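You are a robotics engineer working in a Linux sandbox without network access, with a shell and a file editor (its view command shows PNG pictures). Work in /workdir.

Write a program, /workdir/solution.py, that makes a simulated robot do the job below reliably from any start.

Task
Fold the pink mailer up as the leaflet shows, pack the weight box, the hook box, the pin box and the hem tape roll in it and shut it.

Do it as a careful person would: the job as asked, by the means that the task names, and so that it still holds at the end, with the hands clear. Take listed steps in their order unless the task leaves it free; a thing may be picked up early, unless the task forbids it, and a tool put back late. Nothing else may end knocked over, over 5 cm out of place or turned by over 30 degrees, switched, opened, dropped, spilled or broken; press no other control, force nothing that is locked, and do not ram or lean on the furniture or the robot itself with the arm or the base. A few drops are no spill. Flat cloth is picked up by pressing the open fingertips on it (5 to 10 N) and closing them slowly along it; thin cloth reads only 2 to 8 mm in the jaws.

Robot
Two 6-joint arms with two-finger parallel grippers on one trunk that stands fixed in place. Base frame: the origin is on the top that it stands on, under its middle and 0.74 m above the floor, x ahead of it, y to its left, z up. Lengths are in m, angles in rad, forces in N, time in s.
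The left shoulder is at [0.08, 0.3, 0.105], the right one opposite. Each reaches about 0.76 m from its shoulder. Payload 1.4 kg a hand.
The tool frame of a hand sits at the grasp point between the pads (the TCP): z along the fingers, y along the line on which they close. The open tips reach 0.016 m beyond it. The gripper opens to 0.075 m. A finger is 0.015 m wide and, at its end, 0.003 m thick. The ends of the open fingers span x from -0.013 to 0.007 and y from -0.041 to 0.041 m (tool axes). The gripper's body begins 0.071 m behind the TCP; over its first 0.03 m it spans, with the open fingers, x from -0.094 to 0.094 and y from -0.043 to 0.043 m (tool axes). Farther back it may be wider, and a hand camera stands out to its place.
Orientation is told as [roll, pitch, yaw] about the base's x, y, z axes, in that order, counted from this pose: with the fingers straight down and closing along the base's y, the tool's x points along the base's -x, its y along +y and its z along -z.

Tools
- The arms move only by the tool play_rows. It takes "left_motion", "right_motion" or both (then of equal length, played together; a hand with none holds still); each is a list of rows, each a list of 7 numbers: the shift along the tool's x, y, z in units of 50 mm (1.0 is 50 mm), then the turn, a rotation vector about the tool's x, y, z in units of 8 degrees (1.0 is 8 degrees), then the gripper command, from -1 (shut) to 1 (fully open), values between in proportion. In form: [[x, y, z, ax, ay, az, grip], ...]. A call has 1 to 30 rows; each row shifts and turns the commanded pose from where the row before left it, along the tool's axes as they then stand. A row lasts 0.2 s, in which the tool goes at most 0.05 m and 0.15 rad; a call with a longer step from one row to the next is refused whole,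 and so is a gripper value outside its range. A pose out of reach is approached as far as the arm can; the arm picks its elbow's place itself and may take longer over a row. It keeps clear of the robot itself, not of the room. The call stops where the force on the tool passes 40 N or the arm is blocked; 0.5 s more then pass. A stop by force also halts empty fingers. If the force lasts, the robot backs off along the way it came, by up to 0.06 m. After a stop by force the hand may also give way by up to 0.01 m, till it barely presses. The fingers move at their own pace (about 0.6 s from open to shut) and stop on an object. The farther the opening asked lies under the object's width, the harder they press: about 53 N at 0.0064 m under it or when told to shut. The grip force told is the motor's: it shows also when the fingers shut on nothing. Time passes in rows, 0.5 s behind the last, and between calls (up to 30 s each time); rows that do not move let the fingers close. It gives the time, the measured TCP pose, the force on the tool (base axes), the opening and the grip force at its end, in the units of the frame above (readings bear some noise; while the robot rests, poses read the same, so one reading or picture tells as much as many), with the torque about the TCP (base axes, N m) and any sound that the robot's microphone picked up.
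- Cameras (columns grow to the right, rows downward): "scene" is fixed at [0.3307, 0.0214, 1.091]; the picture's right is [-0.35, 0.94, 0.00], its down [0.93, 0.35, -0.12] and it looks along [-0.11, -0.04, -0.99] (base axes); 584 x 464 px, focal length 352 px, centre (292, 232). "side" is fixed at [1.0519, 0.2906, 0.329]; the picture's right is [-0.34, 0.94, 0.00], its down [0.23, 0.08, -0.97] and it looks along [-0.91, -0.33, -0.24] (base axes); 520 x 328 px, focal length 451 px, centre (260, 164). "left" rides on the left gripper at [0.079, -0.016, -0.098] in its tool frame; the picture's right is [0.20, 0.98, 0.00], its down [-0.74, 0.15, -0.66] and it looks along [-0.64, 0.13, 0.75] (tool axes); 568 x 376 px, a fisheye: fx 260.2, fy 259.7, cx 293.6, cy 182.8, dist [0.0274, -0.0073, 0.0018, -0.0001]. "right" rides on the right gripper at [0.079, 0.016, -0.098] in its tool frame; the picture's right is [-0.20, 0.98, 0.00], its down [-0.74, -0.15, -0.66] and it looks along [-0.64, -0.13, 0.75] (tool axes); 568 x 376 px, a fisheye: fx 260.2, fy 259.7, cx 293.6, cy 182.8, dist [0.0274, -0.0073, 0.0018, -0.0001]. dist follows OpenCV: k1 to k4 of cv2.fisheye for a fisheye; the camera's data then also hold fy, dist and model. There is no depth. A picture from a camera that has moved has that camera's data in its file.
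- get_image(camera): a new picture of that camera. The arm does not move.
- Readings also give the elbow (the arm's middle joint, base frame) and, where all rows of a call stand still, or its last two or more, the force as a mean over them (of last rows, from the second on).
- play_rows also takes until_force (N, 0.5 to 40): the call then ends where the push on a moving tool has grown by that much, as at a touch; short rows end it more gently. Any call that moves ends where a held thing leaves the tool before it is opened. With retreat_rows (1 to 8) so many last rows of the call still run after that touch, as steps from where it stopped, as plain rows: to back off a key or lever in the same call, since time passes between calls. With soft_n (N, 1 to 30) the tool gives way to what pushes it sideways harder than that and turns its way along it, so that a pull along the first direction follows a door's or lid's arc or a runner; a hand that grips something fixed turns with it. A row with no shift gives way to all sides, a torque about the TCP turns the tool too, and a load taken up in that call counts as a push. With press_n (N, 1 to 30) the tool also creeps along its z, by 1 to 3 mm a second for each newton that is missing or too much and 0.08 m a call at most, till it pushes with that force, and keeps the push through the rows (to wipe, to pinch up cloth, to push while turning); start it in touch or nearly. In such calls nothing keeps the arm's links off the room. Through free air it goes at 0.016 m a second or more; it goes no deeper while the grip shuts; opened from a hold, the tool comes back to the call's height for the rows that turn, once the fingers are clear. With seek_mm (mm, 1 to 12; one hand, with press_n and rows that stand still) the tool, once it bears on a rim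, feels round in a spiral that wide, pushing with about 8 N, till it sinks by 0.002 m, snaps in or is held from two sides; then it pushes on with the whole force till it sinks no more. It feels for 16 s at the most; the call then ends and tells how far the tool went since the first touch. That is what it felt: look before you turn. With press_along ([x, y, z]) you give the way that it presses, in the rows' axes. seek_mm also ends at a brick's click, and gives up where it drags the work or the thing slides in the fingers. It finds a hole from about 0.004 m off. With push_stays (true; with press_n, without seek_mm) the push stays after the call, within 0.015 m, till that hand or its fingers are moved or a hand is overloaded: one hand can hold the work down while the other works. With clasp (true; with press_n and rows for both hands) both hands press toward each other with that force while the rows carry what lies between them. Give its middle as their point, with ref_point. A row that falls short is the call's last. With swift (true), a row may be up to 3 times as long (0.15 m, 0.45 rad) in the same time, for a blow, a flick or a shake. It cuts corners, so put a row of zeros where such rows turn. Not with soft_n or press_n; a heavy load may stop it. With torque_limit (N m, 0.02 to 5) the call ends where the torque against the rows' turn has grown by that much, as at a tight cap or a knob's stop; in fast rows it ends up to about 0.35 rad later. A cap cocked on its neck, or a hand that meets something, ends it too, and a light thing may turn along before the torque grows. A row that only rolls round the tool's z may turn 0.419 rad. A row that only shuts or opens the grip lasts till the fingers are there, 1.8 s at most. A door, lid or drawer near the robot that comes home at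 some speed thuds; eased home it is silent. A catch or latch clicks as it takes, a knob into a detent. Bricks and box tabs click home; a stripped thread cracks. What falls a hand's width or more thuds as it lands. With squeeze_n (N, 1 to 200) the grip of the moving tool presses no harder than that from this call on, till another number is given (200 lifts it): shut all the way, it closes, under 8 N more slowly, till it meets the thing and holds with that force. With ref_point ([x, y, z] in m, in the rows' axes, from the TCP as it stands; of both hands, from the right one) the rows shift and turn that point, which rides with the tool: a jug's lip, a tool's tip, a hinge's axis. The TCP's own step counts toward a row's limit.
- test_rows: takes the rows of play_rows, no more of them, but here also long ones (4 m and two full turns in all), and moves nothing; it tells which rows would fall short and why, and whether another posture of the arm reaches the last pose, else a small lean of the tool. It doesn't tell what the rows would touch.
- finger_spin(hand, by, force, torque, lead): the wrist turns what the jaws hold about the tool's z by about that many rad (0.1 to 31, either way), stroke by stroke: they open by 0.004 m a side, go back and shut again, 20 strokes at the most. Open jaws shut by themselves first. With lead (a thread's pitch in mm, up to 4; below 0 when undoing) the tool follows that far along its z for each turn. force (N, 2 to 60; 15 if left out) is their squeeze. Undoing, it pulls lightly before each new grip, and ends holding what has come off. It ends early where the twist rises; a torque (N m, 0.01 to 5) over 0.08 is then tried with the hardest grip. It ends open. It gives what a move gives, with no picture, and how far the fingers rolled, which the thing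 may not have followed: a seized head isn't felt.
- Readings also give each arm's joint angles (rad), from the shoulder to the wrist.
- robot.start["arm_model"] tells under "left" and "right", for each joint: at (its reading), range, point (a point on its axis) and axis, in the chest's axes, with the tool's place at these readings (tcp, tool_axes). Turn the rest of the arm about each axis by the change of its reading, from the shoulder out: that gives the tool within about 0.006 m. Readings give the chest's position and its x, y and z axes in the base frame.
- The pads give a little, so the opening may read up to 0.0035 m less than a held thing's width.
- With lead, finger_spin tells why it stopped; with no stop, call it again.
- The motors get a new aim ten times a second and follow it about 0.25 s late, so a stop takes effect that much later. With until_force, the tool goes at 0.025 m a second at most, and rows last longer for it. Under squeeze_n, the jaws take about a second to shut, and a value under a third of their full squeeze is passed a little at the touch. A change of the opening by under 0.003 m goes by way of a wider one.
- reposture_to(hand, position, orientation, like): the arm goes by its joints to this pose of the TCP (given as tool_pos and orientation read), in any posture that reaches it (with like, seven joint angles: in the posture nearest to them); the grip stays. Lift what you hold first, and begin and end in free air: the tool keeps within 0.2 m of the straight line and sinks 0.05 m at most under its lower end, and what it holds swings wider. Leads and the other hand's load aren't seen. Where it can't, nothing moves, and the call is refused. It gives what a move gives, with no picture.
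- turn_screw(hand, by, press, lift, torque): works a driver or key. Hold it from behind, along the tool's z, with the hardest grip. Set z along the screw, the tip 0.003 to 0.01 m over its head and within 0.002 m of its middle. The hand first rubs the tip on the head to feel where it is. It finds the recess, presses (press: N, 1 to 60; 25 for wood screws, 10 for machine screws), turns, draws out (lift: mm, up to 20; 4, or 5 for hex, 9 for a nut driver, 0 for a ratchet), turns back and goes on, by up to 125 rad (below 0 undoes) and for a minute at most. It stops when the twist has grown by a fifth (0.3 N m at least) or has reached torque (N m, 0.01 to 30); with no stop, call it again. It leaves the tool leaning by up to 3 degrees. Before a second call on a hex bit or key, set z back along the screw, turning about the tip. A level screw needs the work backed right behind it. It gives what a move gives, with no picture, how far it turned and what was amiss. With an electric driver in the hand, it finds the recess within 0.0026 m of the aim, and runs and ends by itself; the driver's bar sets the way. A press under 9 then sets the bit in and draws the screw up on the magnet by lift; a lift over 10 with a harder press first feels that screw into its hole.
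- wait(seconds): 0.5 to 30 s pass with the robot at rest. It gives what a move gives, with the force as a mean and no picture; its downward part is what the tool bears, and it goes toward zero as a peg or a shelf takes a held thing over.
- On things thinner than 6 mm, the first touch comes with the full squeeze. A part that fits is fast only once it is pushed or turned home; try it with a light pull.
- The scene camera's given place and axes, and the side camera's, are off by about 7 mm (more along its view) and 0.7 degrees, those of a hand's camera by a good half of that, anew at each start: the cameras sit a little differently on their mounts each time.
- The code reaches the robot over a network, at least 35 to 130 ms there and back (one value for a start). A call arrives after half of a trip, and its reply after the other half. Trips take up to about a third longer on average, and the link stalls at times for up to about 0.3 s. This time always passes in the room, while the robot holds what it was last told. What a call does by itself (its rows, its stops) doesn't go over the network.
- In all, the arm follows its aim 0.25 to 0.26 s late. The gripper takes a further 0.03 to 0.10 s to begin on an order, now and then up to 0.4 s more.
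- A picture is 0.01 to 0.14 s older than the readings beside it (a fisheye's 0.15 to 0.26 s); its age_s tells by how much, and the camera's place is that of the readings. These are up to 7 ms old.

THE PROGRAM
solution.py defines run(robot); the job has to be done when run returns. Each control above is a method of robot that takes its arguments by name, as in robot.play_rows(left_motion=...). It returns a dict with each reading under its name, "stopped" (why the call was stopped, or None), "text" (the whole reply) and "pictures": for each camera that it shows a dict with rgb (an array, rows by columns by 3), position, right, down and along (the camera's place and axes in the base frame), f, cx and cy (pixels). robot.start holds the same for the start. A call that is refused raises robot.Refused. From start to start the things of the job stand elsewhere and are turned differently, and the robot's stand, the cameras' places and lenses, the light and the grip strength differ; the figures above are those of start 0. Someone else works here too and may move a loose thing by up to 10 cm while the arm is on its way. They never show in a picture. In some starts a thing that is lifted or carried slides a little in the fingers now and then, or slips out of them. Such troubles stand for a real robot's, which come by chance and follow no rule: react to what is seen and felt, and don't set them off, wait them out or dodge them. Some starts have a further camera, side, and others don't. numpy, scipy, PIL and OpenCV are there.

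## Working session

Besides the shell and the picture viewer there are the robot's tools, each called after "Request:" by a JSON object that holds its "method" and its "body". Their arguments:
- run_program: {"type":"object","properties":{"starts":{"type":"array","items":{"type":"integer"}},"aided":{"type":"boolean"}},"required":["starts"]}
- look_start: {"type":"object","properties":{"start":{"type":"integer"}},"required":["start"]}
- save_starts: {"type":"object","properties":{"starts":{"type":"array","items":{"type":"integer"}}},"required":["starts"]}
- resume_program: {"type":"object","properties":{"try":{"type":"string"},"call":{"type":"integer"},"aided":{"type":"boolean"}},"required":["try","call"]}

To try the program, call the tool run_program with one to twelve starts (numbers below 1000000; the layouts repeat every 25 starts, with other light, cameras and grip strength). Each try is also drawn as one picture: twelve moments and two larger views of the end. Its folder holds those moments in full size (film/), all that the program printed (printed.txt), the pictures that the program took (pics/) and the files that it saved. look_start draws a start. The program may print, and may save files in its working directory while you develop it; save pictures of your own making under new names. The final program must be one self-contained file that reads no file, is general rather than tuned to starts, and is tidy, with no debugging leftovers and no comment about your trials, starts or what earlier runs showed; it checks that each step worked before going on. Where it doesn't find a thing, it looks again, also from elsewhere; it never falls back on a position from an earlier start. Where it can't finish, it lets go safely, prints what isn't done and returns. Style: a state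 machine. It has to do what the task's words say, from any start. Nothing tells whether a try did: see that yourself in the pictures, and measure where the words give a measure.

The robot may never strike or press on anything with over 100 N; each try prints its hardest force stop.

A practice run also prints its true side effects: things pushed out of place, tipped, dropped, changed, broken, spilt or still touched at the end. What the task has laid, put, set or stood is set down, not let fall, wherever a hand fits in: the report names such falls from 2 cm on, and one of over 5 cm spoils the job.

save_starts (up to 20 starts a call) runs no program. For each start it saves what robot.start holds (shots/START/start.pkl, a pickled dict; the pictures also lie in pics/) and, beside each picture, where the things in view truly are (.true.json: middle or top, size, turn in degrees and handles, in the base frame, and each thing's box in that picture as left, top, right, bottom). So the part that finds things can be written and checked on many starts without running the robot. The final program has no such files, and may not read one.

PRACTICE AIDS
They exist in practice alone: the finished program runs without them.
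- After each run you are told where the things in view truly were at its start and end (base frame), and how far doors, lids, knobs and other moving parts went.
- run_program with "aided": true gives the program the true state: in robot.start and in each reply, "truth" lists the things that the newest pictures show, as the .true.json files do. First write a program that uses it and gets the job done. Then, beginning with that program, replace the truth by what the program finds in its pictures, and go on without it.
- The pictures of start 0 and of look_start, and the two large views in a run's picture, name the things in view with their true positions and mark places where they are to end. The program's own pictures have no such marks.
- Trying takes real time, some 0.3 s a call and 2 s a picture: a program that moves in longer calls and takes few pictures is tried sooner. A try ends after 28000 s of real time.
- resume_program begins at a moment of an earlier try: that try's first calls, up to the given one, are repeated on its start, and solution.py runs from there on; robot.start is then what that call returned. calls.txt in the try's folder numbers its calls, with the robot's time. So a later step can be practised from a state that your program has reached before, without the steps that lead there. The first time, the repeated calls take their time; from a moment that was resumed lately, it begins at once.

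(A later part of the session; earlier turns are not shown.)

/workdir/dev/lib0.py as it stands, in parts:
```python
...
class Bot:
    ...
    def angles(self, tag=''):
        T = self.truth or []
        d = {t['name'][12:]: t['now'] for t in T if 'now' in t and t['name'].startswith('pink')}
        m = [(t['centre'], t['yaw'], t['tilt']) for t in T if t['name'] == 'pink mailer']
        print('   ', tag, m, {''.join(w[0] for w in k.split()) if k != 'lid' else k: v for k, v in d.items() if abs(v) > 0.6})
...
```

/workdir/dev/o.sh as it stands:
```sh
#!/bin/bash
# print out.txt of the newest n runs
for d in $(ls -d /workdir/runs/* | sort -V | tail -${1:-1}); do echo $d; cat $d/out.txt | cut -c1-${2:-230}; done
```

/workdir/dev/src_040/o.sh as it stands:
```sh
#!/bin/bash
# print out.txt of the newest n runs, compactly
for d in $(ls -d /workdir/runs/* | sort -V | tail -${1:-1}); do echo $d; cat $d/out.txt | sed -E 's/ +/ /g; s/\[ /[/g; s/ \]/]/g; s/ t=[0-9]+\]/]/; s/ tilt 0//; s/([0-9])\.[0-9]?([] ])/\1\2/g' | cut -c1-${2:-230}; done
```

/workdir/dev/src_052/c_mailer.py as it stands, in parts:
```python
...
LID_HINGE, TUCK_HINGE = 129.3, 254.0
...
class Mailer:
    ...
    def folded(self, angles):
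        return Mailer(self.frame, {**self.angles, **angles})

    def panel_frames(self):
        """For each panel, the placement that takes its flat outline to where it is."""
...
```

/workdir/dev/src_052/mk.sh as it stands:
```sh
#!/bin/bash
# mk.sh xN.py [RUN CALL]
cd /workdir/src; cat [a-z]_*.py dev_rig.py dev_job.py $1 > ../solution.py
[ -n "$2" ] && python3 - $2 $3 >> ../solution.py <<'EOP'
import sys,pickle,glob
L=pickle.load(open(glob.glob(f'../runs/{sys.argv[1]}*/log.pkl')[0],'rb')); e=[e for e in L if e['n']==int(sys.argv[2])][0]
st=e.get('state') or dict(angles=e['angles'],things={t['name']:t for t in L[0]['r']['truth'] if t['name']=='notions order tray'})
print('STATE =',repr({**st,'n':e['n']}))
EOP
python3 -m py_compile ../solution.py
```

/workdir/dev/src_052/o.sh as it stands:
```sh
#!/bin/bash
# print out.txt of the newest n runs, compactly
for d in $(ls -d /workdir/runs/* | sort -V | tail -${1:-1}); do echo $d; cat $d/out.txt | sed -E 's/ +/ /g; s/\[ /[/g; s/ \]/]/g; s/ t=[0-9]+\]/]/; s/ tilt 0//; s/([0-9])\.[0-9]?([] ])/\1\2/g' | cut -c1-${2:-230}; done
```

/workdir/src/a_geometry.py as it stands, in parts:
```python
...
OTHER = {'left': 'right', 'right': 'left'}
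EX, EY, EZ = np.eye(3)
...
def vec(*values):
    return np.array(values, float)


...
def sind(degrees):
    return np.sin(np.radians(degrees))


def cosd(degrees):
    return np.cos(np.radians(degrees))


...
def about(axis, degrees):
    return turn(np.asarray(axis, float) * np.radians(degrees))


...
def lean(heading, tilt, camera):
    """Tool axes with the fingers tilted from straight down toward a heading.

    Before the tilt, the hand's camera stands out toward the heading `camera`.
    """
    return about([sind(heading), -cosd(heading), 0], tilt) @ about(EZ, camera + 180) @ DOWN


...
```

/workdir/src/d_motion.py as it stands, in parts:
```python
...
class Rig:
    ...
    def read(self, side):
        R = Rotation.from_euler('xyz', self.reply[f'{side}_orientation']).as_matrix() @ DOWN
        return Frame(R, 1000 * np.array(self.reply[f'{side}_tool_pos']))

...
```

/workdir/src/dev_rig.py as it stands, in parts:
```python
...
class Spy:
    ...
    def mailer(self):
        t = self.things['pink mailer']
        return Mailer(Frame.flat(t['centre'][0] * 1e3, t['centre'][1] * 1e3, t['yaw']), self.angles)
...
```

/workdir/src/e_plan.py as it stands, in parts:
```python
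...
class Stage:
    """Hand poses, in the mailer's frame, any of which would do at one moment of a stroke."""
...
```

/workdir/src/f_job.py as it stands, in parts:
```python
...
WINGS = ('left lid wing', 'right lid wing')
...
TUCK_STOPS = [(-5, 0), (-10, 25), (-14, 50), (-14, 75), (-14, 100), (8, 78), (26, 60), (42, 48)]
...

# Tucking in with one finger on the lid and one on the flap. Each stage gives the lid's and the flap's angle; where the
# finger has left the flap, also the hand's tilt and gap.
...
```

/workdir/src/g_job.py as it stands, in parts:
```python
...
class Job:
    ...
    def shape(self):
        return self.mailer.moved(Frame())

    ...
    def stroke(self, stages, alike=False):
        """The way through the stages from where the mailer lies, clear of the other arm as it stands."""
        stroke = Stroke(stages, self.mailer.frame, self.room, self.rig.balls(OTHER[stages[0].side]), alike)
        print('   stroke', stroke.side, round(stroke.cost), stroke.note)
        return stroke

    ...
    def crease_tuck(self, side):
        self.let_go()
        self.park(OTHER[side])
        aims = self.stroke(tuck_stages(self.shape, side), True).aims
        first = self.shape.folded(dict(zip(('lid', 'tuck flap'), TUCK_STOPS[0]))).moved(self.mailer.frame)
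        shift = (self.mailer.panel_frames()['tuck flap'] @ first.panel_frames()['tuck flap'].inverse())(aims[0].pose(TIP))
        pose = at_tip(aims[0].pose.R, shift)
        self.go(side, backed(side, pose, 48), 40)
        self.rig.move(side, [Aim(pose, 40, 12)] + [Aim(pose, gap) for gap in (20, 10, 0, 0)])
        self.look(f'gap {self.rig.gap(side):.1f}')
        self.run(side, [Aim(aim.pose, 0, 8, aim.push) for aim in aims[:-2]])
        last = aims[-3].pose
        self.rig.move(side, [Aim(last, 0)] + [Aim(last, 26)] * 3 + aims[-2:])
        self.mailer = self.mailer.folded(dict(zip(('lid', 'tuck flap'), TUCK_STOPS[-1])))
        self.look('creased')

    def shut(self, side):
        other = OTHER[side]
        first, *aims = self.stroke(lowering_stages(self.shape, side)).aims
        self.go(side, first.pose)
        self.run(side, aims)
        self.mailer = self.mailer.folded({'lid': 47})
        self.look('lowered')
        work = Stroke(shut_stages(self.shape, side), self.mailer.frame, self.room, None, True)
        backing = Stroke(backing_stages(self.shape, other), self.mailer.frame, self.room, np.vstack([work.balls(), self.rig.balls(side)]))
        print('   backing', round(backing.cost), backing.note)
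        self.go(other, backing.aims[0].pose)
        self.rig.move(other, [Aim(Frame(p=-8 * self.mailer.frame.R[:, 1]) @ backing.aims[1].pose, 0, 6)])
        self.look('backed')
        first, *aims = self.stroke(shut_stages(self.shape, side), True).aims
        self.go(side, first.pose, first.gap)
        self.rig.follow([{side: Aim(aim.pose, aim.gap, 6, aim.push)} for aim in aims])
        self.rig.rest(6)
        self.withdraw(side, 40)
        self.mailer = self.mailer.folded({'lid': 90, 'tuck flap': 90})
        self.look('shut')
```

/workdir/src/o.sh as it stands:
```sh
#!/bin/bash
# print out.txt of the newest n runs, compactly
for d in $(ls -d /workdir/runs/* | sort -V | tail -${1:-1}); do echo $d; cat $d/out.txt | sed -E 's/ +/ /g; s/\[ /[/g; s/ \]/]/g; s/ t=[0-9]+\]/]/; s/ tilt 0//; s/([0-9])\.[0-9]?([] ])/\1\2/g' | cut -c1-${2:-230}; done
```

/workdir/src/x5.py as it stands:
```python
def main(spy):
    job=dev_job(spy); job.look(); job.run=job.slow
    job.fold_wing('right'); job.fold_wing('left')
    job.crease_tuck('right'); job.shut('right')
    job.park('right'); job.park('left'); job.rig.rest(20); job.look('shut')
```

```bash
cd /workdir/src; python3 - <<'E'
s=open('f_job.py').read()
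a=s.index("# Tucking in with one")
s=s[:a]+'''# Shutting with one open hand. Its front finger presses the tuck flap down till the rear finger meets the lid, both
# bend the flap in, then the rear finger presses the lid home. Each stage gives the lid's and the flap's angle and,
# where only one finger touches, the hand's tilt and gap.
SHUT_STAGES = [(30, 72, 0, 62), (42, 70, 0, 62), (52, 78, 0, 0), (53, 96, 0, 0), (55, 115, 0, 0), (63, 115, 0, 0),
               (71, 115, 0, 0), (75, 100, 26, 48), (78, 98, 8, 60), (85, 93, 3, 64), (92, 89, 0, 64)]


def shut_stages(shape, side):
    ways, stages = [(sway, camera) for sway in (-36, -24, -12, 12, 24, 36) for camera in (0, 180)], []
    lid = min(shape.angles['lid'], 40)
    for lid, tuck, tilt, gap in [(lid, 25, 0, 62), (lid + 2, 72, 0, 62)] + [row for row in SHUT_STAGES if row[0] > lid + 6]:
        state = shape.folded({'lid': lid, 'tuck flap': max(tuck, shape.angles['tuck flap'])})
        frames = state.panel_frames()
        rear, front = frames['lid'](vec(0, TUCK_HINGE - 37, 0)), frames['tuck flap'](vec(0, TUCK_HINGE + 39, 0))
        if not gap:
            tilt, gap = np.degrees(np.arctan2(*(rear - front)[:0:-1])), np.linalg.norm(rear - front)
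        half = vec(0, cosd(tilt), sind(tilt)) * gap / 2
        axes = np.array([lean(90, tilt, camera) @ about(EY, sway) for sway, camera in ways])
        tips = (front + half if lid < 50 else rear - half) + EZ * 22 * (not stages) - axes[:, :, 2] * 2
        push = -EZ * np.interp(lid, (71, 85), (1.5, 4))
        blocks = state.blocks(('lid', 'tuck flap', 'front wall') + WINGS)
        stages.append(Stage(side, axes, tips, blocks, gap, push, np.array([(sway / 24) ** 2 for sway, _ in ways])))
    return stages
'''
open('f_job.py','w').write(s)
s=open('g_job.py').read()
a=s.index("        other = OTHER[side]\n        first, *aims = self.stroke(lowering")
b=s.index("        first, *aims = self.stroke(shut_stages")
s=s[:a]+s[b:]
s=s.replace("self.mailer = self.mailer.folded(dict(zip(('lid', 'tuck flap'), TUCK_STOPS[-1])))","self.mailer = self.mailer.folded({'lid': 12, 'tuck flap': 52})")
open('g_job.py','w').write(s)
E
./mk.sh x5.py 055_start4 178; OMP_NUM_THREADS=1 python3 fake.py 055_start4:178 | tail -n +7
```

```text
   stroke right 5 1 0 0 0 0 0 0 2 2 0 45>96 c-94 | 47>77 c-75 | 55>61 c-59 | 69>50 c-48 | 86>46 c-44 | 89>46 c-44
   stroke right 31 4 2 2 2 2 2 2 2 2 2 2 2 2 36>91 c-89 | 36>89 c-88 | 38>75 c-80 | 42>62 c-72 | 47>55 c-68 | 52>49 c-64 | 43>59 c-71 | 37>80 c-83 | 36>86 c-86 | 36>91 c-89
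055_start4:178 robot time 612 cpu 3.9
```

```bash
cd /workdir; ls; ls src; wc -l src/*.py
```

```text
__pycache__
dev
pics
runs
shots
solution.py
src
start0
a_geometry.py
ang.py
b_arm.py
c_mailer.py
calib.pkl
calib2.pkl
d_motion.py
dev_job.py
dev_rig.py
e_plan.py
f_job.py
fake.py
g_job.py
lg.py
mk.sh
o.sh
out.txt
t.py
v0.py
v1.py
v2.py
v3.py
v4.py
v5.py
x1.py
x2.py
x3.py
x4.py
x5.py
x6.py
x7.py
  102 src/a_geometry.py
   10 src/ang.py
  147 src/b_arm.py
  121 src/c_mailer.py
  237 src/d_motion.py
   29 src/dev_job.py
   63 src/dev_rig.py
  122 src/e_plan.py
  281 src/f_job.py
   39 src/fake.py
  369 src/g_job.py
    9 src/lg.py
   12 src/t.py
   70 src/v0.py
    9 src/v1.py
   29 src/v2.py
   36 src/v3.py
    4 src/v4.py
   27 src/v5.py
   22 src/x1.py
   17 src/x2.py
   20 src/x3.py
   13 src/x4.py
    5 src/x5.py
    6 src/x6.py
    4 src/x7.py
 1803 total
```

Request:
{"method": "resume_program", "body": {"try": "055_start4", "call": 178, "aided": true}}

```text
start 4: the program ran to its end; ended at 638 s after 92 calls; force stops 0; side effects: none; picture: runs/059_start4/film.png
truly, at the start (base frame, m): pink mailer middle [0.233, 0.035, 0.002], turned 45.0 degrees; weight box middle [0.544, 0.328, 0.014], turned -137.0 degrees; pink mailer inside top [0.231, 0.038, 0.003], turned 45.0 degrees; hook box middle [0.465, 0.264, 0.015], turned -144.0 degrees; pin box middle [0.593, 0.267, 0.014], turned -139.0 degrees; hem tape roll middle [0.514, 0.202, 0.015], turned -141.0 degrees; pink mailer right inner wall middle [0.376, 0.178, 0.002], turned to 0.0 degrees (shut 90.0, open 0.0); notions order tray middle [0.529, 0.265, 0.005], turned -141.0 degrees; pink mailer right wall top middle [0.351, 0.153, 0.002], turned to 0.0 degrees (shut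 90.0, open 0.0); pink mailer right back ear middle [0.253, 0.19, 0.002], turned to 0.0 degrees (shut 90.0, open 0.0); pink mailer right outer wall middle [0.326, 0.128, 0.002], turned to 0.0 degrees (shut 90.0, open 0.0); pink mailer right lid wing middle [0.176, 0.25, 0.002], turned to 0.0 degrees (shut 90.0, open 0.0); pink mailer right front ear middle [0.388, 0.055, 0.002], turned to -0.0 degrees (shut 90.0, open 0.0); pink mailer left front ear middle [0.213, -0.119, 0.002], turned to -0.0 degrees (shut 90.0, open 0.0); pink mailer front wall middle [0.301, -0.033, 0.002], turned to 0.0 degrees (shut 90.0, open 0.0); pink mailer back wall middle [0.165, 0.104, 0.002], turned to -0.0 degrees (shut 90.0, open 0.0)
truly, at the end (base frame, m): pink mailer middle [0.31, 0.006, 0.002], turned -90.0 degrees; weight box middle [0.333, 0.054, 0.012], turned 102.0 degrees; pink mailer inside top [0.314, 0.006, 0.003], turned -90.0 degrees; hook box middle [0.333, -0.03, 0.013], turned 89.0 degrees; pin box middle [0.289, 0.043, 0.012], turned -79.0 degrees; hem tape roll middle [0.284, -0.028, 0.013], turned -88.0 degrees; pink mailer right lid wing middle [0.326, -0.105, 0.109], turned to -10.4 degrees (shut 90.0, open 0.0); pink mailer left wall top middle [0.31, 0.101, 0.067], turned to 80.5 degrees (shut 90.0, open 0.0); pink mailer left lid wing middle [0.308, 0.093, 0.086], turned to 88.2 degrees (shut 90.0, open 0.0); pink mailer right wall top middle [0.31, -0.09, 0.066], turned to 94.9 degrees (shut 90.0, open 0.0); pink mailer left outer wall middle [0.31, 0.104, 0.034], turned to 89.6 degrees (shut 90.0, open 0.0); pink mailer left inner wall middle [0.31, 0.097, 0.036], turned to 98.8 degrees (shut 90.0, open 0.0); pink mailer right outer wall middle [0.31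, -0.093, 0.034], turned to 89.6 degrees (shut 90.0, open 0.0); pink mailer left front ear middle [0.272, 0.101, 0.035], turned to 89.5 degrees (shut 90.0, open 0.0); pink mailer right inner wall middle [0.31, -0.086, 0.034], turned to 84.5 degrees (shut 90.0, open 0.0); pink mailer right front ear middle [0.272, -0.09, 0.035], turned to 89.5 degrees (shut 90.0, open 0.0)
truly, parts that move: pink mailer right inner wall turns from 90 (shut) to 0 (open) degrees: 0 at the start, 0 to 90.3 on the way, 84.5 at the end; pink mailer right wall top turns from 90 (shut) to 0 (open) degrees: 0 at the start, 0 to 95 on the way, 94.9 at the end; pink mailer right back ear turns from 90 (shut) to 0 (open) degrees: 0 at the start, 0 to 0 on the way, 0 at the end; pink mailer right outer wall turns from 90 (shut) to 0 (open) degrees: 0 at the start, 0 to 89.6 on the way, 89.6 at the end; pink mailer right lid wing turns from 90 (shut) to 0 (open) degrees: 0 at the start, -24.9 to 3.7 on the way, -10.4 at the end; pink mailer right front ear turns from 90 (shut) to 0 (open) degrees: -0 at the start, -0 to 89.5 on the way, 89.5 at the end; pink mailer left front ear turns from 90 (shut) to 0 (open) degrees: -0 at the start, -0 to 89.5 on the way, 89.5 at the end; pink mailer front wall turns from 90 (shut) to 0 (open) degrees: 0 at the start, 0 to 86.2 on the way, 85.9 at the end
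```

```bash
cd /workdir/src; ./o.sh 1 240 | sed -E 's/ (lfe|lbe|low|lwt|liw|rfe|rbe|row|rwt|riw|bw)=[0-9]+//g; s/, /,/g' | sed -n '/creased/,$p'
```

```text
 [239] creased [270,17,2] -99 fw=86 lid=10 tf=52 llw=87
 stroke right 29 2 2 2 2 2 2 2 2 2 2 2 2 2 36>81 c-99 | 36>78 c-97 | 38>65 c-90 | 42>51 c-82 | 47>44 c-77 | 52>39 c-73 | 43>49 c-81 | 37>70 c-93 | 36>76 c-96 | 36>81 c-99
 [242] r lag [-0 5 0] x [0 0 0] ff [0 0 -1] [270,17,2] -99 fw=86 lid=15 tf=74 llw=87
 [243] r lag [-1 4 0] x [-0 0 -0] ff [0 0 -1] [270,17,2] -99 fw=86 lid=15 tf=74 llw=87
 [244] r lag [-0 -0 -0] x [-0 1 -0] ff [0 0 -1] [270,17,2] -99 fw=86 lid=31 tf=78 llw=87
 [245] r lag [1 -0 0] x [-0 1 -0] ff [0 0 -1] [270,17,2] -99 fw=86 lid=42 tf=79 llw=88
 [246] r lag [3 -1 -5] x [0 1 -0] ff [0 0 -1] [270,17,2] -99 fw=86 lid=52 tf=82 llw=88 rlw=-4
 [247] r lag [3 -1 -4] x [-0 1 -1] ff [0 0 -1] [270,17,2] -99 fw=86 lid=53 tf=82 llw=88 rlw=-5
 [248] r lag [3 -0 -3] x [-0 0 -1] ff [0 0 -1] [270,17,2] -99 fw=86 lid=54 tf=82 llw=88 rlw=-5
 [249] r lag [3 8 2] x [-0 1 -2] ff [0 0 -1] [271,17,2] -99 fw=86 lid=63 tf=84 llw=88 rlw=-10
 [250] r lag [-0 3 3] x [1 1 -1] ff [0 0 -1] [278,14,2] -98 fw=86 lid=64 tf=80 llw=88 rlw=-10
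 [251] r lag [-1 2 2] x [1 2 -0] ff [0 0 -1] [278,14,2] -98 fw=86 lid=64 tf=80 llw=88 rlw=-10
 [252] r lag [-7 -2 2] x [1 2 -0] ff [0 0 -1] [296,10,2] -94 fw=86 lid=70 tf=75 llw=89 rlw=-13
 [253] r lag [-7 -1 3] x [0 2 -0] ff [0 0 -1] [296,10,2] -94 fw=86 lid=71 tf=75 llw=89 rlw=-13
 [254] r lag [-6 -1 3] x [-0 2 -0] ff [0 0 -1] [296,10,2] -94 fw=86 lid=71 tf=75 llw=89 rlw=-13
 [255] r lag [-1 -0 1] x [-1 1 -0] ff [0 0 -1] [299,11,2] -95 fw=86 lid=76 tf=72 llw=89 rlw=-15
 [256] r lag [1 -1 -3] x [-1 1 -0] ff [0 0 -1] [302,12,2] -96 fw=86 lid=79 tf=71 llw=89 rlw=-18
 [257] r lag [3 -5 -5] x [-1 1 -0] ff [0 0 -2] [302,12,2] -96 fw=86 lid=81 tf=52 llw=89 rlw=-19
 [258] r lag [3 -4 -4] x [-0 0 -0] ff [0 0 -2] [302,12,2] -96 fw=86 lid=81 tf=52 llw=89 rlw=-19
 [259] r lag [0 -0 -1] x [-0 -0 -0] ff [0 0 -2] [302,12,2] -96 fw=86 lid=83 tf=52 llw=89 rlw=-20
 [260] r lag [-0 -4 0] x [-0 -0 -0] ff [0 0 -2] [302,11,2] -96 fw=86 lid=86 tf=45 llw=89 rlw=-22
 [261] r lag [-0 -5 -5] x [0 -1 -0] ff [0 0 -4] [302,11,2] -96 fw=86 lid=87 tf=32 llw=89 rlw=-23
 [262] r lag [0 -4 -5] x [-1 -1 -2] ff [0 0 -4] [302,11,2] -96 fw=86 lid=87 tf=29 llw=89 rlw=-23
 [263] r lag [0 -4 -4] x [-2 -2 -3] ff [0 0 -4] [302,11,2] -96 fw=86 lid=88 tf=26 llw=89 rlw=-24
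 [264] r lag [0 -5 -10] x [-2 -2 -4] ff [0 0 -4] [302,11,2] -96 fw=86 lid=89 tf=4 llw=89 rlw=-25
 [265] r lag [0 -5 -10] x [-3 -1 -5] ff [0 0 -4] [302,12,2] -96 fw=86 lid=89 tf=4 llw=89 rlw=-25
 [266] r lag [0 -5 -10] x [-3 -1 -5] ff [0 0 -4] [302,12,2] -96 fw=86 lid=89 tf=3 llw=89 rlw=-25
 [268] shut [302,11,2] -96 fw=86 lid=78 tf=19 llw=89 rlw=-18
 [('weig',[-50.0,22.0,3],-168,0),('hook',[35.0,23.0,3],179,0),('pin ',[-38.0,-21.0,3],11,0),('hem ',[33.0,-26.0,3],2,0)]
 [270] shut [310,6,2] -90 llw=88 rlw=-10
 [('weig',[-48.0,23.0,3],-168,0),('hook',[36.0,23.0,3],179,0),('pin ',[-37.0,-21.0,3],11,0),('hem ',[34.0,-26.0,3],2,0)]
```

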